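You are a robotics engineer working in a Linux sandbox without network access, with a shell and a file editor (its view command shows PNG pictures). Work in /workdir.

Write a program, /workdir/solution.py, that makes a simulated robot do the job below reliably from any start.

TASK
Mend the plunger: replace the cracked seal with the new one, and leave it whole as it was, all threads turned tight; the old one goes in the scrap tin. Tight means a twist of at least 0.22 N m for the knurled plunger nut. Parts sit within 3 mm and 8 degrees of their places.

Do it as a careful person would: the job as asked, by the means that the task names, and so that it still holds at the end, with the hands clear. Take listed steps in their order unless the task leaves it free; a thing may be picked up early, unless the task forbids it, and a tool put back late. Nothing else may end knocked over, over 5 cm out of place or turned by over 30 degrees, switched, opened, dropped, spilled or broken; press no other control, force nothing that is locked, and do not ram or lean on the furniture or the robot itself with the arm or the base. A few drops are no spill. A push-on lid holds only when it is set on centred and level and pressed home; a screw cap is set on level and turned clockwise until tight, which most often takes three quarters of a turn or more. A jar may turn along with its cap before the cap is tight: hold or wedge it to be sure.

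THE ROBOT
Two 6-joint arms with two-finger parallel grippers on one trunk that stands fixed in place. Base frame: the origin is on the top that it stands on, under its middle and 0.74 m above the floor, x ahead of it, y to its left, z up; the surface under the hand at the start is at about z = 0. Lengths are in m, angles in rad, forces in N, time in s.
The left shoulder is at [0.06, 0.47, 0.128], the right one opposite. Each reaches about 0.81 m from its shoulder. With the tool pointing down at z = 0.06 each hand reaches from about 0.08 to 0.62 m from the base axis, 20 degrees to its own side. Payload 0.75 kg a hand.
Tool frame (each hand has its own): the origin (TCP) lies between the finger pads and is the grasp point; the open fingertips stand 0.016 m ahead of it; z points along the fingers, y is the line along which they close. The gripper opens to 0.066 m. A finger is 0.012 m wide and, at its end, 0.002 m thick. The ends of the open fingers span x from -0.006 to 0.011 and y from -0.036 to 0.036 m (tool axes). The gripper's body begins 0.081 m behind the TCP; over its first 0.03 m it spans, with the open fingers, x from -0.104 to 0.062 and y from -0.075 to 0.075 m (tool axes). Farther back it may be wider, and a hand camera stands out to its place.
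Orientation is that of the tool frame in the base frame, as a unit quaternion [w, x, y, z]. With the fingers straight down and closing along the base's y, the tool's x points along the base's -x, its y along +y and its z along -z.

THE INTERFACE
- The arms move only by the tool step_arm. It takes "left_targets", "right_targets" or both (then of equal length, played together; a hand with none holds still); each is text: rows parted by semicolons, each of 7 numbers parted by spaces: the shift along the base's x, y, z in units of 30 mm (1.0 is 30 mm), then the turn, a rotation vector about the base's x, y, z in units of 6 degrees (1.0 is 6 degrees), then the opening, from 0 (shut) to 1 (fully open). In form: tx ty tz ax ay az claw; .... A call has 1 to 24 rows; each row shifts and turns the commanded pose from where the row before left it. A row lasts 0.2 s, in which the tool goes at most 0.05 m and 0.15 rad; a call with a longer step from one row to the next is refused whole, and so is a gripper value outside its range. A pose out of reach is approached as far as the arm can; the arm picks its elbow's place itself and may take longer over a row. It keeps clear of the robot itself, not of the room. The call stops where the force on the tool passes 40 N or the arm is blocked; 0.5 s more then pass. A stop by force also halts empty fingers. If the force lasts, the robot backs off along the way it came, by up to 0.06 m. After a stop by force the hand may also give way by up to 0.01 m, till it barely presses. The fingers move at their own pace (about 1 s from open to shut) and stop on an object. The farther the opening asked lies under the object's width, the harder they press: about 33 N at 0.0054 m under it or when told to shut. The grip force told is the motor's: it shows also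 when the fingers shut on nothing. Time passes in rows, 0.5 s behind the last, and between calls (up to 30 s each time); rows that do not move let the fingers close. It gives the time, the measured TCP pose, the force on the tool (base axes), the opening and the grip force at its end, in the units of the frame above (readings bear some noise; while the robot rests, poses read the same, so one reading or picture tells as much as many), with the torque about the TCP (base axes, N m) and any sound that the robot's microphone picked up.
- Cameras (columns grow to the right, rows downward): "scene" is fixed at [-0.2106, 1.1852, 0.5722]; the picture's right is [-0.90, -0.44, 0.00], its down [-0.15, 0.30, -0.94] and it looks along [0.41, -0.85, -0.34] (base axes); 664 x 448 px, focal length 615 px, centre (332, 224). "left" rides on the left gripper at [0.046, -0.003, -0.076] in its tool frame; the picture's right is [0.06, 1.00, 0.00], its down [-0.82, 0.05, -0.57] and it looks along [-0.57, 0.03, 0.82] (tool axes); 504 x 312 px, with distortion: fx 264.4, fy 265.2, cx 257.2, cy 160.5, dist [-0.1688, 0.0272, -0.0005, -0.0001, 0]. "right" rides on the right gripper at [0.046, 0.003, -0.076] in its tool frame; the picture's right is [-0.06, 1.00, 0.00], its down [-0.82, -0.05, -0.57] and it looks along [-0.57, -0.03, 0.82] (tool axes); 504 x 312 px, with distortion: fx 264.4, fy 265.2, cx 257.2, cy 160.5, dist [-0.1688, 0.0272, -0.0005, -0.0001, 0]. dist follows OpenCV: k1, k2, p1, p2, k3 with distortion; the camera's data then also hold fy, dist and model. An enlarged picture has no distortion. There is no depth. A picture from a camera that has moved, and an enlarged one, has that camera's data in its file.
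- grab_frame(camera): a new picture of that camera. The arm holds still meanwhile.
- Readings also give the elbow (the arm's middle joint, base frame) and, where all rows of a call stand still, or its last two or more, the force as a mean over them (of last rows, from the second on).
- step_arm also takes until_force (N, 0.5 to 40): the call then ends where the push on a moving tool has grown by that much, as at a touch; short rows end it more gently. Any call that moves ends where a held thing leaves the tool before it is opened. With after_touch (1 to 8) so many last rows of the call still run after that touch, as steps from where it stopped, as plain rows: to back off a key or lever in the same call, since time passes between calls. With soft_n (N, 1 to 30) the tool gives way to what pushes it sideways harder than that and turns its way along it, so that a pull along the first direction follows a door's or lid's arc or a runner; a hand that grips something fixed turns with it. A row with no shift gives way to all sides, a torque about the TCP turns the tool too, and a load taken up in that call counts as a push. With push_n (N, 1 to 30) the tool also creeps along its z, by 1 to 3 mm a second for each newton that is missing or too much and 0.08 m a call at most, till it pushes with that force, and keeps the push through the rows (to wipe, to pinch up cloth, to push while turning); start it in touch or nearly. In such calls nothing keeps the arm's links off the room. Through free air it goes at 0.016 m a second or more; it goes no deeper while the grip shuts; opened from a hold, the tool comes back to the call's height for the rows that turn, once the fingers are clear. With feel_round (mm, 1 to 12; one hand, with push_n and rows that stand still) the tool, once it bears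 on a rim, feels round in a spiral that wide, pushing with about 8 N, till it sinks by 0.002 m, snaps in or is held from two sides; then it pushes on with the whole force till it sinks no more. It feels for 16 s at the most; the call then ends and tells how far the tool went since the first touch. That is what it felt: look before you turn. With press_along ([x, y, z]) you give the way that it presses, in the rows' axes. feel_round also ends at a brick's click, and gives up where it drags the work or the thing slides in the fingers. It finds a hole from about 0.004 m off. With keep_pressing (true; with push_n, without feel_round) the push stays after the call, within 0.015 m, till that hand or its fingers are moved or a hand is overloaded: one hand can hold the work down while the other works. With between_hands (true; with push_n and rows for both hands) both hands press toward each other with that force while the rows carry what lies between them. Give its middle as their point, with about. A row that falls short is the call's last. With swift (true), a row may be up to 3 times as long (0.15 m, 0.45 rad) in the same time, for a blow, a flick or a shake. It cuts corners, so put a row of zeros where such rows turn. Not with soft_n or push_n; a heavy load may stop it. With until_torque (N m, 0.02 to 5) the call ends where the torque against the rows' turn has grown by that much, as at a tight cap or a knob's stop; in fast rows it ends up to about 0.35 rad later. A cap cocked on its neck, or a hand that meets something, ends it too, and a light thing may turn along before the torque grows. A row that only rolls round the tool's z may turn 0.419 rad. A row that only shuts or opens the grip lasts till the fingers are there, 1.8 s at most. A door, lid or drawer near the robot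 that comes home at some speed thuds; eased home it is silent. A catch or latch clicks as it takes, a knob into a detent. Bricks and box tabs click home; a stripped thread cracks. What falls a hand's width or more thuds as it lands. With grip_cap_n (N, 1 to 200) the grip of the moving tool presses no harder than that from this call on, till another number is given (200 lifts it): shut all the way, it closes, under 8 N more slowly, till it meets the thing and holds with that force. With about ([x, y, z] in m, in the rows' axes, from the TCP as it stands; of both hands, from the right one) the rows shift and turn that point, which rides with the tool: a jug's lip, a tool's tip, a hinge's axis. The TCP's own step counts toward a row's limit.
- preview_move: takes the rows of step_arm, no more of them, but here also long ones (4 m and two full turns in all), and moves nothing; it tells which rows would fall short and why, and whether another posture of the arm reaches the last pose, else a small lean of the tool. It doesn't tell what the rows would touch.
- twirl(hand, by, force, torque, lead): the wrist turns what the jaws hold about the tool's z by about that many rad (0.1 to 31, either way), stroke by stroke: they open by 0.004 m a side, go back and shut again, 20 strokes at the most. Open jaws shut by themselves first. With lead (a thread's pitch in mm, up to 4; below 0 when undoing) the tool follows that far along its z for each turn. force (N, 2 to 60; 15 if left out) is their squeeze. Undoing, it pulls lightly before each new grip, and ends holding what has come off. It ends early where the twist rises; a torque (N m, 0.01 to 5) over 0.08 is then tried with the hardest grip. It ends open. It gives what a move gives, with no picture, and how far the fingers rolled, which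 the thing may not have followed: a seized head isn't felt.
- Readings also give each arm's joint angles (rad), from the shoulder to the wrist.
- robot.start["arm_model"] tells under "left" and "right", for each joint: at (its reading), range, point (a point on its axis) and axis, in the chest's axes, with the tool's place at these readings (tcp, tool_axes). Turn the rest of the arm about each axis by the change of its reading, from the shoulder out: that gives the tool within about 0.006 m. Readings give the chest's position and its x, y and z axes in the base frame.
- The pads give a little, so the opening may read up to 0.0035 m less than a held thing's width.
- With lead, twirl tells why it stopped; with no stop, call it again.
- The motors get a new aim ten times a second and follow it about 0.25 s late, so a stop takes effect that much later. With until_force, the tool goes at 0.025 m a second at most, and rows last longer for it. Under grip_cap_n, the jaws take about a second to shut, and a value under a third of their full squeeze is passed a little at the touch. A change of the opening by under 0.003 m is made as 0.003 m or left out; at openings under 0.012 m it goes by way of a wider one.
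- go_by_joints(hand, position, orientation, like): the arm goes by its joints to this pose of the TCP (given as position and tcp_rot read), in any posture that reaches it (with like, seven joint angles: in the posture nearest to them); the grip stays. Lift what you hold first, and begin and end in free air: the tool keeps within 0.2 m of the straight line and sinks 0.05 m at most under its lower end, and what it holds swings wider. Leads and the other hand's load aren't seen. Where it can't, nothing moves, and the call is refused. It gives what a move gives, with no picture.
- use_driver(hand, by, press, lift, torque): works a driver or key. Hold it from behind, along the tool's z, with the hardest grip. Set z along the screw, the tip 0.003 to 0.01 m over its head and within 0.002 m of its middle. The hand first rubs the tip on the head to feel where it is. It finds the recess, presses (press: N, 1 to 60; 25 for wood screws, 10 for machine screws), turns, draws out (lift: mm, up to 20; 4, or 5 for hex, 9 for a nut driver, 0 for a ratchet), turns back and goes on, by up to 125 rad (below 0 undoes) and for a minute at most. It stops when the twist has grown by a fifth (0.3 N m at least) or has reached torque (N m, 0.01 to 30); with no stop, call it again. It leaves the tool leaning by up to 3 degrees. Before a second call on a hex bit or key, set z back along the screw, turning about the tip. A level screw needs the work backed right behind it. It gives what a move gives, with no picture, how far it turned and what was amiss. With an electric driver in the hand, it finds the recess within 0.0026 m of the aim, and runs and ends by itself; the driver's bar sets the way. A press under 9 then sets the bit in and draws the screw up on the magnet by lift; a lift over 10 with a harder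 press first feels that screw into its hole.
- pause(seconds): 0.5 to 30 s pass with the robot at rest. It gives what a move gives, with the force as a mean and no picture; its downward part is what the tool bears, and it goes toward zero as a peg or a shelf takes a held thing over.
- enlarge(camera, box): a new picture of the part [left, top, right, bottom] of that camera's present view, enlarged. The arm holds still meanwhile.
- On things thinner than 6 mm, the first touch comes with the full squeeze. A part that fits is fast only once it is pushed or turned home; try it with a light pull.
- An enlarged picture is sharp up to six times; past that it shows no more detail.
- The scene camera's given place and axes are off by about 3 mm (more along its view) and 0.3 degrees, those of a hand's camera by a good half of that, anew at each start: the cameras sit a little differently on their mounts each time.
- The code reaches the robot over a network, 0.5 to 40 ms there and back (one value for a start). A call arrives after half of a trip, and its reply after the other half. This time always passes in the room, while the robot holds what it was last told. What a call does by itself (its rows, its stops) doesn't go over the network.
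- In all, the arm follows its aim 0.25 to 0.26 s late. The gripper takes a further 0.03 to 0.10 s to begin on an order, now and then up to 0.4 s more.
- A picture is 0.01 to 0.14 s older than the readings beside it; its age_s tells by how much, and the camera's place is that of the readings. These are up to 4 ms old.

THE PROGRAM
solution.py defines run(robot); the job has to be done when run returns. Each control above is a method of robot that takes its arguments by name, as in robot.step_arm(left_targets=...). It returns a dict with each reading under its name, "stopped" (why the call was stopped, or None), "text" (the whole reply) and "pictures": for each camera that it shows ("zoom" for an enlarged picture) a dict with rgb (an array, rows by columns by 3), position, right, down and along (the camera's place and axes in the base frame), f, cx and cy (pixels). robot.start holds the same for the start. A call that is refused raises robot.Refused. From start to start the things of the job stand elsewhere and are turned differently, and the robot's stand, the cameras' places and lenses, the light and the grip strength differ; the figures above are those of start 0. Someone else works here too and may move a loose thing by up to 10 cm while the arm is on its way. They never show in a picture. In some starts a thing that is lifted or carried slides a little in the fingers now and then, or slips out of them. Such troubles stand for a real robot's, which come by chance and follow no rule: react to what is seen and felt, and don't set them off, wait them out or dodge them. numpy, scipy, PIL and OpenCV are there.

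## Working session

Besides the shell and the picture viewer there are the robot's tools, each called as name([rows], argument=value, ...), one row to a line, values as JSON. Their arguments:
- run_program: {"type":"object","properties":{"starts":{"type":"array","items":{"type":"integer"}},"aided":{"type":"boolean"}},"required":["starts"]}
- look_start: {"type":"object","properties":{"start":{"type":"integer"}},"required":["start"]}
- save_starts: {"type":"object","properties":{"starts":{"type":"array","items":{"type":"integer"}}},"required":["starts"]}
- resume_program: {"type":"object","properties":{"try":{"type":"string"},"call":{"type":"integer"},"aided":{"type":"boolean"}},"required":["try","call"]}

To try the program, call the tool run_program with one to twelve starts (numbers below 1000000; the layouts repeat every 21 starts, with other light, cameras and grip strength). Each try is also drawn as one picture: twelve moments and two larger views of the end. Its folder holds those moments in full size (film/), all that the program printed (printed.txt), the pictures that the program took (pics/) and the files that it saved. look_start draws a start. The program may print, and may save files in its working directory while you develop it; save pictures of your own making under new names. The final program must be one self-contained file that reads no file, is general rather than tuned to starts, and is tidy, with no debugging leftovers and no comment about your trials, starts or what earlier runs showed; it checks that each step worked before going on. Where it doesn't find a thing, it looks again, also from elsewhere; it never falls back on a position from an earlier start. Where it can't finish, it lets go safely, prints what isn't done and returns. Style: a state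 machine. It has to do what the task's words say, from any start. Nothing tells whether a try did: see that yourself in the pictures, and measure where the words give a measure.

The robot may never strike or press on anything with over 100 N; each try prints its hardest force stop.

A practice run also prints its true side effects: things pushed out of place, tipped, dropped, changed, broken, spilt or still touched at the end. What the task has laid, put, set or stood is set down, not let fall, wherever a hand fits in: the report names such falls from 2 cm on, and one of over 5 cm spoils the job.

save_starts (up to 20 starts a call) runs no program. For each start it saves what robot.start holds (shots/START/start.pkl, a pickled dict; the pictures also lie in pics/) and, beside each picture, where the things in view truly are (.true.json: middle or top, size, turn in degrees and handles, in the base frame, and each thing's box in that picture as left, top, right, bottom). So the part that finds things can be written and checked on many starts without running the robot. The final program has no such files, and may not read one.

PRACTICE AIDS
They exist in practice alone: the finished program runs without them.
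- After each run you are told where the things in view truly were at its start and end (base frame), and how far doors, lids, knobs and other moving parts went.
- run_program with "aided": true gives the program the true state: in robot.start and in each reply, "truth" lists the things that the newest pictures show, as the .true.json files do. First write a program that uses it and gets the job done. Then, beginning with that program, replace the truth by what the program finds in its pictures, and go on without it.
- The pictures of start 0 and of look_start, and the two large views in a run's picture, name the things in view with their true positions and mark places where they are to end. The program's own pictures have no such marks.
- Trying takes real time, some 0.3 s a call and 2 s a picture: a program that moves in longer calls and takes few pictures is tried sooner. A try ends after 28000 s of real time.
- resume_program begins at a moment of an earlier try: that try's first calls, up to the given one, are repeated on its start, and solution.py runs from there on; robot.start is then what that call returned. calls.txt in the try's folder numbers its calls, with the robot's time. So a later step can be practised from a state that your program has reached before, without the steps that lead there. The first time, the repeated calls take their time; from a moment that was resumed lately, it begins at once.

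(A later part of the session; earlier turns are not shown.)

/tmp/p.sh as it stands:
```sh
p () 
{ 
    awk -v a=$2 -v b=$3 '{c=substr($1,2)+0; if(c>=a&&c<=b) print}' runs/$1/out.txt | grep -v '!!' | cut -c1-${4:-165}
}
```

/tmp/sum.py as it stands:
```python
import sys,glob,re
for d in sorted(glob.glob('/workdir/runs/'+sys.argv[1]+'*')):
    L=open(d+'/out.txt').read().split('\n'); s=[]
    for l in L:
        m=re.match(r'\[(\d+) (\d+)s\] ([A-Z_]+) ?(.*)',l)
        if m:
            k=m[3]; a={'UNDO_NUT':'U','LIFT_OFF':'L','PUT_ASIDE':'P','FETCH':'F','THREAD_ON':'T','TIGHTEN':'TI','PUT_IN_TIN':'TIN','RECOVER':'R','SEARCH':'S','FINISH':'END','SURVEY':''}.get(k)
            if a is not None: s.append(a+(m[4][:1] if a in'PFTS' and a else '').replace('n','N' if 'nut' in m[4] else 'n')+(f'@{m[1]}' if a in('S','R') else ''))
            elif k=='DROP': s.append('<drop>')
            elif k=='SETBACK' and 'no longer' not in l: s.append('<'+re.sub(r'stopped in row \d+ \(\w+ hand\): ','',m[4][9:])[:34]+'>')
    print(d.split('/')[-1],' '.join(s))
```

run_program(starts=[0,2,4,7,9,11,14,17], aided=true)

```text
start 0: the program ran to its end; ended at 671 s after 492 calls; force stops 0; side effects: none; picture: runs/020_start0/film.png
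truly, at the start (base frame, m): plunger stand middle [0.397, 0.114, 0.065], turned -64.0 degrees; seal middle [0.325, 0.449, 0.017], turned 119.0 degrees; brass spacer middle [0.397, 0.114, 0.073], turned -64.0 degrees; seal middle [0.397, 0.114, 0.094], turned -64.0 degrees; brass follower middle [0.397, 0.114, 0.102], turned -64.0 degrees; knurled plunger nut middle [0.397, 0.114, 0.123], turned -64.0 degrees; cracked seal middle [0.397, 0.114, 0.064], turned -64.0 degrees; scrap tin top [0.381, -0.098, 0.004], turned -115.0 degrees; scrap tin middle [0.381, -0.098, 0.018], turned -115.0 degrees; plunger parts board middle [0.333, 0.39, 0.008], turned -90.0 degrees; plunger leaflet middle [0.621, 0.088, 0.133], turned -90.0 degrees
truly, at the end (base frame, m): plunger stand middle [0.397, 0.114, 0.065], turned -64.0 degrees; seal middle [0.397, 0.114, 0.064], turned 90.0 degrees; brass spacer middle [0.397, 0.114, 0.073], turned 46.0 degrees; seal middle [0.397, 0.113, 0.094], turned -90.0 degrees; brass follower middle [0.397, 0.114, 0.102], turned 83.0 degrees; knurled plunger nut middle [0.397, 0.114, 0.123], turned 89.0 degrees; cracked seal middle [0.384, -0.094, 0.012], turned 35.0 degrees; scrap tin top [0.381, -0.097, 0.004], turned -115.0 degrees; plunger parts board middle [0.333, 0.39, 0.008], turned -90.0 degrees; brown shorts middle [0.311, -0.482, 0.032], its own corners (two of the hem, then the upper outer ends) [[0.268, -0.443, 0.001], [0.288, -0.55, 0.001], [0.316, -0.561, 0.023], [0.225, -0.45, 0.001]], the middle of its top edge [0.325, -0.562, 0.051], 21% lying open; scrap tin middle [0.381, -0.097, 0.018], turned -115.0 degrees
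plan {'invert': {np.str_('follower')}, 'drop': {'cracked seal', 'spacer'}}
Setback in choose: the follower is no longer in the fingers
Setback in choose: the spacer is no longer in the fingers
Setback in choose: the cracked seal is no longer in the fingers
Done: the new seal is in, the nut is tight and the cracked seal lies in the tin.
cpu 85 looks 93

start 2: the program ran to its end; ended at 696 s after 500 calls; force stops 0; side effects: none; picture: runs/020_start2/film.png
truly, at the start (base frame, m): plunger stand middle [0.388, 0.065, 0.065], turned -118.0 degrees; seal middle [0.438, 0.37, 0.017], turned 121.0 degrees; brass spacer middle [0.388, 0.065, 0.073], turned -118.0 degrees; seal middle [0.388, 0.065, 0.094], turned -118.0 degrees; brass follower middle [0.388, 0.065, 0.102], turned -118.0 degrees; knurled plunger nut middle [0.388, 0.065, 0.123], turned -118.0 degrees; cracked seal middle [0.388, 0.065, 0.064], turned -118.0 degrees; scrap tin top [0.362, -0.118, 0.004], turned -85.0 degrees; scrap tin middle [0.362, -0.118, 0.018], turned -85.0 degrees; plunger parts board middle [0.333, 0.34, 0.008], turned -90.0 degrees; plunger leaflet middle [0.619, 0.074, 0.133], turned -89.0 degrees
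truly, at the end (base frame, m): plunger stand middle [0.387, 0.065, 0.065], turned -119.0 degrees; seal middle [0.388, 0.064, 0.064], turned 100.0 degrees; brass spacer middle [0.387, 0.065, 0.073], turned -134.0 degrees; seal middle [0.388, 0.064, 0.094], turned -135.0 degrees; brass follower middle [0.388, 0.065, 0.102], turned -66.0 degrees; knurled plunger nut middle [0.387, 0.065, 0.123], turned 109.0 degrees; cracked seal middle [0.36, -0.121, 0.012], turned -69.0 degrees; scrap tin top [0.362, -0.118, 0.004], turned -85.0 degrees; plunger parts board middle [0.333, 0.34, 0.008], turned -90.0 degrees; brown shorts middle [0.311, -0.532, 0.032], its own corners (two of the hem, then the upper outer ends) [[0.268, -0.493, 0.001], [0.288, -0.6, 0.001], [0.316, -0.611, 0.023], [0.225, -0.5, 0.001]], the middle of its top edge [0.325, -0.612, 0.051], 21% lying open; scrap tin middle [0.362, -0.118, 0.018], turned -85.0 degrees
plan {'invert': {np.str_('follower')}, 'drop': {'cracked seal', 'nut'}}
Setback in choose: the nut is no longer in the fingers
Setback in choose: the follower is no longer in the fingers
Setback in choose: the cracked seal is no longer in the fingers
Setback in thread_on: the nut is upside down
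Done: the new seal is in, the nut is tight and the cracked seal lies in the tin.
cpu 71 looks 94

start 4: the program ran to its end; ended at 612 s after 466 calls; force stops 0; side effects: none; picture: runs/020_start4/film.png
truly, at the start (base frame, m): plunger stand middle [0.397, 0.109, 0.065], turned -98.0 degrees; seal middle [0.394, 0.371, 0.017], turned 90.0 degrees; brass spacer middle [0.397, 0.109, 0.073], turned -98.0 degrees; seal middle [0.397, 0.109, 0.094], turned -98.0 degrees; brass follower middle [0.397, 0.109, 0.102], turned -98.0 degrees; knurled plunger nut middle [0.397, 0.109, 0.123], turned -98.0 degrees; cracked seal middle [0.397, 0.109, 0.064], turned -98.0 degrees; scrap tin top [0.341, -0.084, 0.004], turned -71.0 degrees; scrap tin middle [0.341, -0.084, 0.018], turned -71.0 degrees; plunger parts board middle [0.325, 0.382, 0.008], turned -93.0 degrees; plunger leaflet middle [0.61, 0.114, 0.133], turned -91.0 degrees
truly, at the end (base frame, m): plunger stand middle [0.397, 0.11, 0.065], turned -98.0 degrees; brass spacer middle [0.397, 0.109, 0.073], turned -110.0 degrees; brass follower middle [0.397, 0.109, 0.102], turned -112.0 degrees; knurled plunger nut middle [0.397, 0.11, 0.123], turned 145.0 degrees; cracked seal middle [0.341, -0.085, 0.012], turned 142.0 degrees; scrap tin top [0.341, -0.084, 0.004], turned -71.0 degrees; plunger parts board middle [0.325, 0.382, 0.008], turned -93.0 degrees; brown shorts middle [0.311, -0.482, 0.032], its own corners (two of the hem, then the upper outer ends) [[0.268, -0.443, 0.001], [0.288, -0.55, 0.001], [0.316, -0.561, 0.023], [0.225, -0.45, 0.001]], the middle of its top edge [0.324, -0.562, 0.051], 21% lying open; scrap tin middle [0.341, -0.084, 0.018], turned -71.0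 degrees; filter parts board middle [0.206, 0.4, -0.194], turned -90.0 degrees
plan {'invert': {np.str_('none')}, 'drop': {'upper seal', 'nut', 'cracked seal'}}
Setback in choose: the nut is no longer in the fingers
Setback in choose: the upper seal is no longer in the fingers
Setback in choose: the cracked seal is no longer in the fingers
Done: the new seal is in, the nut is tight and the cracked seal lies in the tin.
cpu 71 looks 88

start 7: the program ran to its end; ended at 614 s after 465 calls; force stops 0; side effects: none; picture: runs/020_start7/film.png
truly, at the start (base frame, m): plunger stand middle [0.408, 0.081, 0.065], turned -74.0 degrees; seal middle [0.435, 0.417, 0.017], turned -175.0 degrees; brass spacer middle [0.408, 0.081, 0.073], turned -74.0 degrees; seal middle [0.408, 0.081, 0.094], turned -74.0 degrees; brass follower middle [0.408, 0.081, 0.102], turned -74.0 degrees; knurled plunger nut middle [0.408, 0.081, 0.123], turned -74.0 degrees; cracked seal middle [0.408, 0.081, 0.064], turned -74.0 degrees; scrap tin top [0.35, -0.104, 0.004], turned -76.0 degrees; scrap tin middle [0.35, -0.104, 0.018], turned -76.0 degrees; plunger leaflet middle [0.611, 0.118, 0.133], turned -91.0 degrees; plunger parts board middle [0.329, 0.389, 0.008], turned -91.0 degrees
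truly, at the end (base frame, m): plunger stand middle [0.408, 0.082, 0.065], turned -74.0 degrees; seal middle [0.407, 0.081, 0.064], turned -155.0 degrees; brass spacer middle [0.408, 0.082, 0.073], turned -92.0 degrees; seal middle [0.407, 0.081, 0.094], turned -92.0 degrees; brass follower middle [0.408, 0.081, 0.102], turned -28.0 degrees; knurled plunger nut middle [0.408, 0.082, 0.123], turned 73.0 degrees; cracked seal middle [0.351, -0.104, 0.012], turned -95.0 degrees; scrap tin top [0.35, -0.103, 0.004], turned -76.0 degrees; plunger parts board middle [0.329, 0.389, 0.008], turned -91.0 degrees; brown shorts middle [0.311, -0.482, 0.032], its own corners (two of the hem, then the upper outer ends) [[0.268, -0.443, 0.001], [0.288, -0.55, 0.001], [0.316, -0.561, 0.023], [0.225, -0.45, 0.001]], the middle of its top edge [0.324, -0.562, 0.051], 21% lying open; scrap tin middle [0.35, -0.103, 0.018], turned -76.0 degrees; filter bowl middle [0.321, 0.485, -0.162], turned -90.0 degrees; filter parts board middle [0.206, 0.4, -0.194], turned -90.0 degrees
plan {'invert': {np.str_('follower')}, 'drop': {'nut', 'cracked seal'}}
Setback in choose: the nut is no longer in the fingers
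Setback in choose: the follower is no longer in the fingers
Setback in choose: the cracked seal is no longer in the fingers
Done: the new seal is in, the nut is tight and the cracked seal lies in the tin.
cpu 66 looks 82

start 9: the program ran to its end; ended at 1065 s after 1057 calls; force stops 0; side effects: none; picture: runs/020_start9/film.png
truly, at the start (base frame, m): plunger stand middle [0.407, 0.142, 0.065], turned -100.0 degrees; seal middle [0.432, 0.482, 0.017], turned 159.0 degrees; brass spacer middle [0.407, 0.142, 0.073], turned -100.0 degrees; seal middle [0.407, 0.142, 0.094], turned -100.0 degrees; brass follower middle [0.407, 0.142, 0.102], turned -100.0 degrees; knurled plunger nut middle [0.407, 0.142, 0.123], turned -100.0 degrees; cracked seal middle [0.407, 0.142, 0.064], turned -100.0 degrees; scrap tin top [0.364, -0.084, 0.004], turned -85.0 degrees; scrap tin middle [0.364, -0.084, 0.018], turned -85.0 degrees; plunger parts board middle [0.33, 0.436, 0.008], turned -92.0 degrees; plunger leaflet middle [0.613, 0.12, 0.133], turned -90.0 degrees
truly, at the end (base frame, m): plunger stand middle [0.407, 0.142, 0.065], turned -100.0 degrees; seal middle [0.406, 0.142, 0.064], turned 157.0 degrees; brass spacer middle [0.407, 0.142, 0.073], turned -99.0 degrees; seal middle [0.407, 0.142, 0.094], turned -116.0 degrees; brass follower middle [0.407, 0.142, 0.103], turned -118.0 degrees; knurled plunger nut middle [0.254, 0.178, 0.008], turned -163.0 degrees; cracked seal middle [0.36, 0.402, 0.017], turned -3.0 degrees; plunger parts board middle [0.33, 0.436, 0.008], turned -92.0 degrees; brown shorts middle [0.311, -0.482, 0.032], its own corners (two of the hem, then the upper outer ends) [[0.268, -0.443, 0.001], [0.288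, -0.55, 0.001], [0.316, -0.561, 0.023], [0.225, -0.45, 0.001]], the middle of its top edge [0.324, -0.562, 0.051], 21% lying open; scrap tin middle [0.364, -0.084, 0.018], turned -85.0 degrees
plan {'invert': {np.str_('none')}, 'drop': {'new seal', 'cracked seal', 'nut'}}
Setback in choose: the nut is no longer in the fingers
Setback in choose: the cracked seal is no longer in the fingers
Setback in choose: the new seal is no longer in the fingers
Setback in lift_off: the fingers missed the follower
Setback in lift_off: stopped in row 4 (left hand): the held thing left the tool; the commanded pose is now the measured one
Setback in lift_off: stopped in row 5 (left hand): the held thing left the tool; the commanded pose is now the measured one
Setback in lift_off: the fingers missed the follower
Setback in thread_on: stopped in row 1 (left hand): the held thing left the tool; the commanded pose is now the measured one
Setback in lift_off: the fingers missed the follower
Setback in lift_off: stopped in row 3 (left hand): the held thing left the tool; the commanded pose is now the measured one
Setback in lift_off: the fingers missed the follower
Setback in lift_off: the fingers missed the follower
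Setback in lift_off: the fingers missed the follower
Setback in lift_off: the fingers missed the follower
Not done: fit the nut, tighten the nut, put the cracked seal in the tin
cpu 91 looks 191

start 11: the program ran to its end; ended at 1140 s after 653 calls; force stops 0; side effects: none; picture: runs/020_start11/film.png
truly, at the start (base frame, m): plunger stand middle [0.389, 0.151, 0.065], turned -128.0 degrees; seal middle [0.337, 0.481, 0.017], turned -147.0 degrees; brass spacer middle [0.389, 0.151, 0.073], turned -128.0 degrees; seal middle [0.389, 0.151, 0.094], turned -128.0 degrees; brass follower middle [0.389, 0.151, 0.102], turned -128.0 degrees; knurled plunger nut middle [0.389, 0.151, 0.123], turned -128.0 degrees; cracked seal middle [0.389, 0.151, 0.064], turned -128.0 degrees; scrap tin top [0.384, -0.037, 0.004], turned -95.0 degrees; scrap tin middle [0.384, -0.037, 0.018], turned -95.0 degrees; plunger parts board middle [0.333, 0.44, 0.008], turned -90.0 degrees; plunger leaflet middle [0.619, 0.168, 0.133], turned -90.0 degrees
truly, at the end (base frame, m): plunger stand middle [0.389, 0.151, 0.065], turned -128.0 degrees; seal middle [0.389, 0.151, 0.094], turned -29.0 degrees; brass spacer middle [0.389, 0.151, 0.073], turned -142.0 degrees; seal middle [0.39, 0.151, 0.064], turned -17.0 degrees; brass follower middle [0.39, 0.151, 0.102], turned 170.0 degrees; knurled plunger nut middle [0.389, 0.151, 0.123], turned -134.0 degrees; cracked seal middle [0.384, -0.036, 0.012], turned -108.0 degrees; scrap tin top [0.384, -0.037, 0.004], turned -95.0 degrees; plunger parts board middle [0.333, 0.44, 0.008], turned -90.0 degrees; brown shorts middle [0.311, -0.432, 0.032], its own corners (two of the hem, then the upper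 outer ends) [[0.268, -0.393, 0.001], [0.288, -0.5, 0.001], [0.316, -0.511, 0.023], [0.225, -0.4, 0.001]], the middle of its top edge [0.324, -0.512, 0.051], 21% lying open; scrap tin middle [0.384, -0.037, 0.018], turned -95.0 degrees
truly, parts that move: jar sealer switch turns from 0 (shut) to 50 (open) degrees: -0 at the start, -0 to -0 on the way, -0 at the end
plan {'invert': {np.str_('follower')}, 'drop': {'nut', 'new seal'}}
Setback in choose: the nut is no longer in the fingers
Setback in choose: the follower is no longer in the fingers
Setback in choose: the new seal is no longer in the fingers
Setback in thread_on: the nut is upside down
Done: the new seal is in, the nut is tight and the cracked seal lies in the tin.
cpu 216 looks 154

start 14: the program ran to its end; ended at 648 s after 466 calls; force stops 0; side effects: none; picture: runs/020_start14/film.png
truly, at the start (base frame, m): plunger stand middle [0.383, 0.099, 0.065], turned -71.0 degrees; seal middle [0.406, 0.372, 0.017], turned 20.0 degrees; brass spacer middle [0.383, 0.099, 0.073], turned -71.0 degrees; seal middle [0.383, 0.099, 0.094], turned -71.0 degrees; brass follower middle [0.383, 0.099, 0.102], turned -71.0 degrees; knurled plunger nut middle [0.383, 0.099, 0.123], turned -71.0 degrees; cracked seal middle [0.383, 0.099, 0.064], turned -71.0 degrees; scrap tin top [0.4, -0.089, 0.004], turned -108.0 degrees; scrap tin middle [0.4, -0.089, 0.018], turned -108.0 degrees; plunger parts board middle [0.335, 0.397, 0.008], turned -90.0 degrees; plunger leaflet middle [0.613, 0.12, 0.133], turned -90.0 degrees
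truly, at the end (base frame, m): plunger stand middle [0.383, 0.099, 0.065], turned -71.0 degrees; seal middle [0.383, 0.098, 0.064], turned 47.0 degrees; brass spacer middle [0.383, 0.098, 0.073], turned -21.0 degrees; seal middle [0.382, 0.099, 0.094], turned -12.0 degrees; brass follower middle [0.382, 0.099, 0.102], turned -47.0 degrees; knurled plunger nut middle [0.383, 0.099, 0.123], turned 100.0 degrees; cracked seal middle [0.401, -0.093, 0.012], turned -57.0 degrees; scrap tin top [0.4, -0.089, 0.004], turned -108.0 degrees; plunger parts board middle [0.335, 0.397, 0.008], turned -90.0 degrees; brown shorts middle [0.311, -0.482, 0.032], its own corners (two of the hem, then the upper outer ends) [[0.268, -0.443, 0.001], [0.288, -0.55, 0.001], [0.316, -0.561, 0.023], [0.225, -0.45, 0.001]], the middle of its top edge [0.325, -0.562, 0.051], 21% lying open; scrap tin middle [0.4, -0.089, 0.018], turned -108.0 degrees; filter parts board middle [0.206, 0.4, -0.194], turned -90.0 degrees
plan {'invert': {np.str_('follower')}, 'drop': {'spacer', 'upper seal'}}
Setback in choose: the follower is no longer in the fingers
Setback in choose: the upper seal is no longer in the fingers
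Setback in choose: the spacer is no longer in the fingers
Done: the new seal is in, the nut is tight and the cracked seal lies in the tin.
cpu 94 looks 100

start 17: the program ran to its end; ended at 800 s after 487 calls; force stops 0; side effects: plunger cup old on the floor; picture: runs/020_start17/film.png
truly, at the start (base frame, m): plunger stand middle [0.402, 0.124, 0.065], turned -75.0 degrees; seal middle [0.329, 0.393, 0.017], turned 80.0 degrees; brass spacer middle [0.402, 0.124, 0.073], turned -75.0 degrees; seal middle [0.402, 0.124, 0.094], turned -75.0 degrees; brass follower middle [0.402, 0.124, 0.102], turned -75.0 degrees; knurled plunger nut middle [0.402, 0.124, 0.123], turned -75.0 degrees; cracked seal middle [0.402, 0.124, 0.064], turned -75.0 degrees; scrap tin top [0.399, -0.09, 0.004], turned -58.0 degrees; scrap tin middle [0.399, -0.09, 0.018], turned -58.0 degrees; plunger parts board middle [0.334, 0.436, 0.008], turned -90.0 degrees; plunger leaflet middle [0.617, 0.087, 0.133], turned -91.0 degrees
truly, at the end (base frame, m): plunger stand middle [0.402, 0.124, 0.065], turned -75.0 degrees; seal middle [0.328, 0.393, 0.017], turned 79.0 degrees; brass spacer middle [0.3, 0.225, 0.013], turned -75.0 degrees; seal middle [0.165, 0.148, 0.008], turned -101.0 degrees; brass follower middle [0.237, 0.102, 0.013], turned -94.0 degrees; plunger parts board middle [0.334, 0.436, 0.008], turned -90.0 degrees; brown shorts middle [0.311, -0.482, 0.032], its own corners (two of the hem, then the upper outer ends) [[0.268, -0.443, 0.001], [0.288, -0.55, 0.001], [0.316, -0.561, 0.023], [0.225, -0.45, 0.001]], the middle of its top edge [0.325, -0.562, 0.051], 21% lying open; scrap tin middle [0.399, -0.09, 0.018], turned -58.0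 degrees; filter bowl middle [0.321, 0.485, -0.162], turned -90.0 degrees; filter parts board middle [0.206, 0.4, -0.194], turned -90.0 degrees
plan {'invert': {np.str_('none')}, 'drop': {'new seal', 'cracked seal', 'nut'}}
Setback in choose: the nut is no longer in the fingers
Setback in choose: the cracked seal is no longer in the fingers
Setback in fetch: the fingers missed the cracked seal
Setback in fetch: the fingers missed the cracked seal
Setback in fetch: the fingers missed the cracked seal
Setback in fetch: the fingers missed the cracked seal
Setback in fetch: the fingers missed the cracked seal
Setback in fetch: the fingers missed the cracked seal
Setback in fetch: the fingers missed the cracked seal
Setback in fetch: the fingers missed the cracked seal
Setback in fetch: the fingers missed the cracked seal
Setback in fetch: the fingers missed the cracked seal
Setback in fetch: the fingers missed the cracked seal
Setback in fetch: the fingers missed the cracked seal
Setback in fetch: the fingers missed the cracked seal
Not done: fit the new seal, fit the spacer, fit the upper seal, fit the follower, fit the nut, tighten the nut, put the cracked seal in the tin
cpu 179 looks 133
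```

```bash
cd /workdir; python3 /tmp/sum.py 020 | cut -c1-620; . /tmp/p.sh; grep -n "THREAD_ON follower" runs/020_start9/out.txt | head -2
```

```text
020_start0  Sn@5 U PN L Pf Ff <drop> R@115 Sf@121 Ff Pf Ff Pf L Pu L <drop> R@195 Ss@200 L <drop> R@219 Sc@225 Fn Tn Fs Ts Fu Tu Ff Tf FN TN TI Fc Pc Fc Sc@464 Fc TIN END
020_start11  Sn@5 U <drop> R@80 SN@85 L Pf Ff <drop> R@118 Sf@124 L Pu L Ps L Pc Fn <drop> R@189 Sn@194 Fn Tn Fs Ts Fu Su@260 Fu Pu Fu Tu Ff Tf FN TN <the nut is upside down')> R@463 PN FN PN FN PN FN TN TI Fc TIN END
020_start14  Sn@5 U PN L Pf Ff Sf@91 Ff <drop> R@130 Sf@136 L <drop> R@155 Su@160 L <drop> R@178 Ss@183 L Pc Fn Tn Fs Ts Fu Tu Ff Tf FN TN PN FN TN TI Fc TIN END
020_start17  Sn@5 U <drop> R@81 SN@86 FN PN L Pf L Pu L Ps L <drop> R@172 Sc@177 Fc <the fingers missed the cracked sea> R@201 Fc Sc@209 Fc Sc@228 Fc <the fingers missed the cracked sea> R@241 Fc Sc@248 Fc <the fingers missed the cracked sea> R@262 Fc <the fingers missed the cracked sea> R@273 Fc Sc@280 Fc <the fingers missed the cracked sea> R@295 Fc Sc@302 Fc <the fingers missed the cracked sea> R@317 Fc Sc@325 Fc <the fingers missed the cracked sea> R@339 Fc <the fingers missed the cracked sea> R@350 Fc Sc@358 Fc Sc@373 Fc <the fingers missed the cracked sea> R@386 Fc Sc@393 Fc <the fingers missed the cracked 
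020_start2  Sn@5 U <drop> R@84 SN@90 L Pf Ff <drop> R@124 Sf@130 L Pu L Ps L <drop> R@180 Sc@185 Fn Tn Fs Ts Fu Tu Ff Tf FN TN <the nut is upside down')> R@314 PN FN PN FN PN FN TN TI Fc Pc Fc TIN END
020_start4  Sn@5 U <drop> R@77 SN@82 FN PN L Pf L <drop> R@143 Su@149 L Ps L <drop> R@186 Sc@191 Fn Tn Fs Ts Fu Tu Ff Tf FN TN TI Fc Pc Fc TIN END
020_start7  Sn@5 U <drop> R@78 SN@83 L Pf Ff <drop> R@117 Sf@123 L Pu L Ps L <drop> R@178 Sc@183 Fn Tn Fs Ts Fu Tu Ff Tf FN PN FN TN TI Fc TIN END
020_start9  Sn@5 U <drop> R@72 SN@77 FN PN L Pf L Pu L Ps L <drop> R@168 Sc@173 Fn <drop> R@187 Sn@192 Fn Tn Pn Fn Tn Fs Ts Fu Tu Ff Tf L Tf L Tf L <the fingers missed the follower')> R@373 L <the held thing left the tool; the > R@388 L Tf L Tf L Tf L <the held thing left the tool; the > R@494 L Tf L Tf L <the fingers missed the follower')> R@583 L Tf <the held thing left the tool; the > R@599 L Tf L <the fingers missed the follower')> R@652 L <the held thing left the tool; the > R@672 L Tf L Tf L <the fingers missed the follower')> R@737 L Tf Pf Ff Tf L Tf L Tf L <the fingers missed the follower')> R@870 L <the 
198:[303 412s] THREAD_ON follower
213:[329 434s] THREAD_ON follower
```

```bash
cd /workdir; . /tmp/p.sh; p 020_start9 205 375 150 | grep -v -E "settle|  sight|plan_grip" | sed 's/ seal\[.*//' | head -70; echo; p 020_start17 168 262 150 | grep -v -E "settle|  sight" | sed 's/ seal\[3[23].*d seal/ d seal/'
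```

```text
[205 316s]    hold True [ 2.8  1.5 23.6] p-3.9 s0.62/224 gap 0.0502
[205 316s] THREAD_ON new seal
[207 319s]    hold False [ 2.8  1.5 23.6] p-3.9 s0.37/219 gap 0.0502
[207 319s] PUT_ASIDE new seal
[209 322s]    hold True [ 2.9  1.2 23.6] p-4.8 s0.65/225 gap 0.0502
[209 322s]    rest [264. 102.   0.] t0/0 tool [263.7 100.8  23.8] yaw -61 lean 5 room 55
[211 325s]    release new seal [263.7  99.9  -1.1] t0/128 lead [ 0. -2. -0. -2.  3.  0.]
[215 328s]    locate new seal True [263.5  99.7   1. ] t0/-85 m0.78
[215 328s] FETCH new seal
[217 330s]    locate new seal True [263.6  99.8   0.1] t0/-97 m0.78
[219 334s]    take new seal [ 1.7  0.  21.2] p0 0.0493 33.1
[221 335s]    hold True [ 1.9  0.3 20.7] p-0.0 s0.84/222 gap 0.0493
[221 335s] THREAD_ON new seal
[223 337s]    hold True [ 1.6  0.3 21. ] p-0.7 s0.76/221 gap 0.049
[231 342s]    hold True [ 1.6  0.3 20.9] p-0.8 s0.80/220 gap 0.049
[234 344s]    hold True [ 1.6  0.3 20.9] p-0.8 s0.83/220 gap 0.049
[235 345s]    slip_over True [ -1.3  -0.2 123.8] [ -3.1 -15.1   3.3   3.9  -4.5   0. ]
[236 348s]    release new seal [407.4 137.3  57.1] t0/16 lead [ -1.   24.2  11.5   1.9 -15.5  -2. ]
[240 351s]    on_rod new seal True [-0.9  0.2 57.8] s0.88/184
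[240 351s] FETCH spacer
[242 353s]    locate spacer True [290.4 230.8   1.7] t0/-2 m0.81 spacer[289, 233, 13]
[246 358s]    take spacer [ 2.5 -0.  29. ] p-0 0.0398 32.7
[248 359s]    hold True [ 3.   0.2 28.4] p-0.1 s0.90/156 gap 0.0398
[248 359s] THREAD_ON spacer
[250 362s]    hold True [ 3.1  0.1 28.4] p-0.3 s0.91/156 gap 0.0398
[256 366s]    hold True [ 3.1  0.1 28.4] p-0.2 s0.90/156 gap 0.0398
[259 367s]    hold True [ 3.1  0.1 28.4] p-0.2 s0.90/156 gap 0.0398
[262 369s]    hold True [ 3.1  0.1 28.4] p-0.3 s0.90/156 gap 0.0398
[264 371s]    slip_over True [  0.8   0.3 118.9] [ 3.4 24.  -2.4 -2.5  7.7 -7.1]
[265 373s]    release spacer [406.7 138.2  62.1] t1/164 lead [-3.  31.4  3.8  0.5 -6.  -9.2]
[269 376s]    on_rod spacer True [ 0.4  0.2 62.8] s0.95/94
[269 376s] FETCH upper seal
[272 380s]    locate upper seal True [192.3 153.    0.6] t0/-55 m0.84
[275 385s]    take upper seal [ 0.9  0.  18.1] p0 0.0484 32.3
[277 386s]    hold True [ 0.7  0.4 18.4] p-0.7 s0.83/214 gap 0.0484
[277 386s] THREAD_ON upper seal
[279 389s]    hold True [ 0.8  0.3 18.5] p-1.1 s0.83/214 gap 0.0484
[286 394s]    hold True [ 1.   0.3 18.3] p-1.5 s0.79/212 gap 0.0484
[288 396s]    slip_over True [  1.7  -1.2 120. ] [ 3.  20.7  7.6 -3.6  4.7  2.4]
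[289 398s]    release upper seal [407.8 137.2  87.2] t0/-129 lead [  1.2  22.2  13.6   0.4 -15.   -4.6]
[293 401s]    on_rod upper seal True [-0.3 -0.  88.3] s0.66/191
[293 401s] FETCH follower
[296 405s]    locate follower True [206.3 227.1   2. ] t0/-65 m0.80 llower[206, 229, 13]
[301 411s]    take follower [ 3.3  0.  29.3] p-1 0.0266 33.2
[303 412s]    hold True [ 3.   0.3 29.7] p-1.2 s0.93/125 gap 0.0266
[303 412s] THREAD_ON follower
[305 415s]    hold True [ 3.1  0.3 29.7] p-1.3 s0.96/125 gap 0.0266
[313 420s]    hold True [ 3.1  0.3 29.7] p-1.5 s0.94/126 gap 0.0266
[315 422s]    slip_over True [  2.   0. 122.] [ 3.2 29.1  2.   7.8  7.  -3. ]
[316 424s]    release follower [406.9 138.   91.7] t1/142 lead [-2.4 33.8 -3.8  4.4 12.1 -7.1]
[320 426s]    on_rod follower True [ 1.  -0.4 94.3] s0.77/131
[320 426s] LIFT_OFF follower
[323 428s]    on_rod follower True [ 0.8 -0.5 94.8] s0.84/136
[328 433s]    take follower [ 2.7 -0.  29.6] p-1 0.0265 33.2
[329 434s] THREAD_ON follower
[331 435s]    hold True [ 0.7  0.1 31.7] p-1.4 s0.95/125 gap 0.0265
[338 440s]    hold True [ 0.8  0.2 31.8] p-1.6 s0.93/125 gap 0.0265
[339 441s]    slip_over True [  2.9  -1.6 124.3] [-0.8 17.1 13.7  2.   0.1  3. ]
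[340 442s]    release follower [407.4 137.2  91.9] t1/156 lead [-3.2 27.  10.7  6.5 -3.9 -1. ]
[344 445s]    on_rod follower True [ 1.5 -1.1 94.9] s0.81/132
[344 445s] LIFT_OFF follower
[347 447s]    on_rod follower True [ 1.7 -1.1 94.4] s0.90/133
[352 451s]    take follower [ 2.8 -0.  30. ] p-1 0.0266 33.4
[353 453s] THREAD_ON follower
[355 454s]    hold True [ 1.3  0.2 31.5] p-0.3 s0.94/126 gap 0.0266
[359 456s]    hold True [ 1.3  0.4 31.6] p-0.6 s0.94/127 gap 0.0266
[361 458s]    slip_over True [  2.6  -1.4 122.4] [-0.3 21.3 17.6  5.  -5.8 -3. ]
[362 459s]    release follower [407.2 137.5  92.4] t0/143 lead [-1.2 24.6 11.7  2.  -6.4 -2.5]
[366 463s]    on_rod follower True [  0.5  -0.5 104.2] s0.66/164
[366 463s] LIFT_OFF follower

[168 247s] DROP cracked seal board [348.2 375.5  99. ] yaw 53 lean 48
[172 256s] RECOVER cracked seal
[177 265s] SEARCH cracked seal
[179 267s]    candidates cracked seal [] d seal[1545, 3236, -714]t90/76.0
[181 274s]    candidates cracked seal [] d seal[1545, 3236, -714]t90/76.0
[183 281s]    candidates cracked seal [] d seal[1545, 3236, -714]t90/76.0
[185 290s]    candidates cracked seal ['[281.9 589.8  15.4]'] d seal[1545, 3236, -714]t90/76.0
[186 290s]    identify cracked seal True [281.9 589.8  15.4] [293.3 594.    2.6] t87/84 m0.60
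[186 290s]    plan_grip left [294.  600.6  37.7] yaw 84 lean -16
[188 298s]    locate cracked seal True [275.5 600.7   5.9] t88/95 m0.64 d seal[1545, 3236, -714]t90/76.0
[188 298s]    plan_grip left [274.9 607.3  41.1] yaw 95 lean -16
[190 300s]    locate cracked seal True [260.2 599.9   4.8] t90/88 m0.67 d seal[1545, 3236, -714]t90/76.0
[190 300s]    plan_grip left [260.4 606.6  40.2] yaw 88 lean -16
[192 302s]    locate cracked seal True [249.2 601.4   2.8] t86/90 m0.63 d seal[1545, 3236, -714]t90/76.0
[192 302s]    plan_grip left [249.3 608.   38. ] yaw 90 lean -16
[192 302s] FETCH cracked seal
[192 302s]    plan_grip left [249.3 608.   38. ] yaw 90 lean -16
[194 304s]    locate cracked seal True [232.8 602.5   6.7] t84/90 m0.74 d seal[1545, 3236, -714]t90/76.0
[194 304s]    plan_grip left [232.9 607.8  42.8] yaw 90 lean -8
[196 306s]    locate cracked seal True [216.9 595.2   9.7] t85/89 m0.65 d seal[1545, 3236, -714]t90/76.0
[196 306s]    plan_grip left [217.  600.5  45.6] yaw 89 lean -8
[198 308s]    locate cracked seal True [216.6 593.   13.4] t84/90 m0.79 d seal[1545, 3236, -714]t90/76.0
[198 308s]    plan_grip left [216.5 598.3  49.4] yaw 90 lean -8
[201 312s] SETBACK Setback('the fingers missed the cracked seal')
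[201 312s] RECOVER cracked seal
[207 320s] FETCH cracked seal
[207 320s]    plan_grip left [216.5 602.   47. ] yaw 90 lean -32
[209 324s]    locate cracked seal False [216.6 593.   13.4] t84/90 m0.31 d seal[1545, 3236, -714]t90/76.0
[209 324s] SEARCH cracked seal
[211 328s]    candidates cracked seal ['[252.5 622.9  17.4]', '[122.3 628.4   2.4]'] d seal[1545, 3236, -714]t90/
[212 328s]    identify cracked seal True [252.5 622.9  17.4] [266.1 627.2   2.2] t89/82 m0.62
[212 328s]    plan_grip left [267.  633.7  37.5] yaw 82 lean -16
[214 335s]    locate cracked seal True [250.5 639.    1.5] t87/98 m0.57 d seal[1545, 3236, -714]t90/76.0
[214 335s]    plan_grip left [249.6 645.6  36.6] yaw 98 lean -16
[216 338s]    locate cracked seal True [256.8 628.3   5.5] t89/90 m0.69 d seal[1545, 3236, -714]t90/76.0
[216 338s]    plan_grip left [256.8 634.9  40.8] yaw 90 lean -16
[218 340s]    locate cracked seal True [275.2 619.   -0.4] t88/89 m0.61 d seal[1545, 3236, -714]t90/76.0
[218 340s]    plan_grip left [275.3 625.6  34.8] yaw 89 lean -16
[220 342s]    locate cracked seal True [278.  615.9   1.2] t91/89 m0.53 d seal[1545, 3236, -714]t90/76.0
[220 342s]    plan_grip left [278.  622.6  36.7] yaw 89 lean -16
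[220 342s] FETCH cracked seal
[220 342s]    plan_grip left [278.  622.6  36.7] yaw 89 lean -16
[222 344s]    locate cracked seal True [259.  603.2  -2.5] t92/87 m0.75 d seal[1545, 3236, -714]t90/76.0
[222 344s]    plan_grip left [259.4 609.8  33.2] yaw 87 lean -16
[224 346s]    locate cracked seal True [240.1 602.    2.2] t90/94 m0.64 d seal[1545, 3236, -714]t90/76.0
[224 346s]    plan_grip left [239.5 608.7  37.7] yaw 94 lean -16
[226 348s]    locate cracked seal True [227.2 599.5   7.6] t92/89 m0.70 d seal[1545, 3236, -714]t90/76.0
[226 348s]    plan_grip left [227.3 606.2  43.2] yaw 89 lean -16
[228 350s]    locate cracked seal True [210.  600.3   4.7] t90/90 m0.67 d seal[1545, 3236, -714]t90/76.0
[228 350s]    plan_grip left [210.  607.   40.2] yaw 90 lean -16
[228 350s] SEARCH cracked seal
[230 354s]    candidates cracked seal ['[249.  627.3  18.3]', '[118.1 634.    3.9]'] d seal[1545, 3236, -714]t90/
[231 354s]    identify cracked seal True [249.  627.3  18.3] [262.1 631.4   2.9] t89/82 m0.63
[231 354s]    plan_grip left [263.1 637.9  38.2] yaw 82 lean -16
[233 362s]    locate cracked seal True [243.3 621.6   2.8] t90/90 m0.66 d seal[1545, 3236, -714]t90/76.0
[233 362s]    plan_grip left [243.4 628.3  38.3] yaw 90 lean -16
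[235 365s]    locate cracked seal True [246.7 620.3  -0.8] t92/89 m0.58 d seal[1545, 3236, -714]t90/76.0
[235 365s]    plan_grip left [246.8 627.   34.8] yaw 89 lean -16
[235 365s] FETCH cracked seal
[235 365s]    plan_grip left [246.8 627.   34.8] yaw 89 lean -16
[237 367s]    locate cracked seal True [229.3 602.4  -5.5] t95/89 m0.74 d seal[1545, 3236, -714]t90/76.0
[237 367s]    plan_grip left [229.4 610.3  29.5] yaw 89 lean -24
[239 369s]    locate cracked seal True [228.6 603.9  -6.2] t94/89 m0.79 d seal[1545, 3236, -714]t90/76.0
[239 369s]    plan_grip left [228.7 611.9  28.7] yaw 89 lean -24
[241 372s] SETBACK Setback('the fingers missed the cracked seal')
[241 372s] RECOVER cracked seal
[246 381s] FETCH cracked seal
[246 381s]    plan_grip left [228.7 608.7  30.3] yaw -91 lean 32
[248 385s]    locate cracked seal False [228.6 603.9  -6.2] t94/89 m0.06 d seal[1545, 3236, -714]t90/76.0
[248 385s] SEARCH cracked seal
[250 392s]    candidates cracked seal ['[251.2 623.6  18.5]', '[282.7 596.   13.7]', '[556.  647.1  18.3]'] seal[328, 393, 17] seal[165, 148, 8] d sea
[251 392s]    identify cracked seal True [251.2 623.6  18.5] [244.2 626.5  10.5] t92/-90 m0.73
[251 392s]    plan_grip left [244.2 630.5  46.2] yaw 90 lean -16
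[253 401s]    locate cracked seal True [231.5 616.4   7.5] t92/-92 m0.53 d seal[1545, 3236, -714]t90/76.0
[253 401s]    plan_grip left [231.6 620.4  43. ] yaw 88 lean -16
[255 403s]    locate cracked seal True [213.8 601.5   6.5] t84/-91 m0.73 d seal[1545, 3236, -714]t90/76.0
[255 403s]    plan_grip left [213.9 606.7  41. ] yaw 89 lean -24
[257 406s]    locate cracked seal True [214.3 602.3   3.7] t83/-90 m0.67 d seal[1545, 3236, -714]t90/76.0
[257 406s]    plan_grip left [214.3 607.5  38.3] yaw 90 lean -24
[257 406s] FETCH cracked seal
[257 406s]    plan_grip left [214.3 607.5  38.3] yaw 90 lean -24
[259 407s]    locate cracked seal True [204.1 603.6  -0.8] t85/-93 m0.63 d seal[1545, 3236, -714]t90/76.0
[259 407s]    plan_grip left [204.4 608.8  33.6] yaw 87 lean -24
[262 412s] SETBACK Setback('the fingers missed the cracked seal')
[262 412s] RECOVER cracked seal
```

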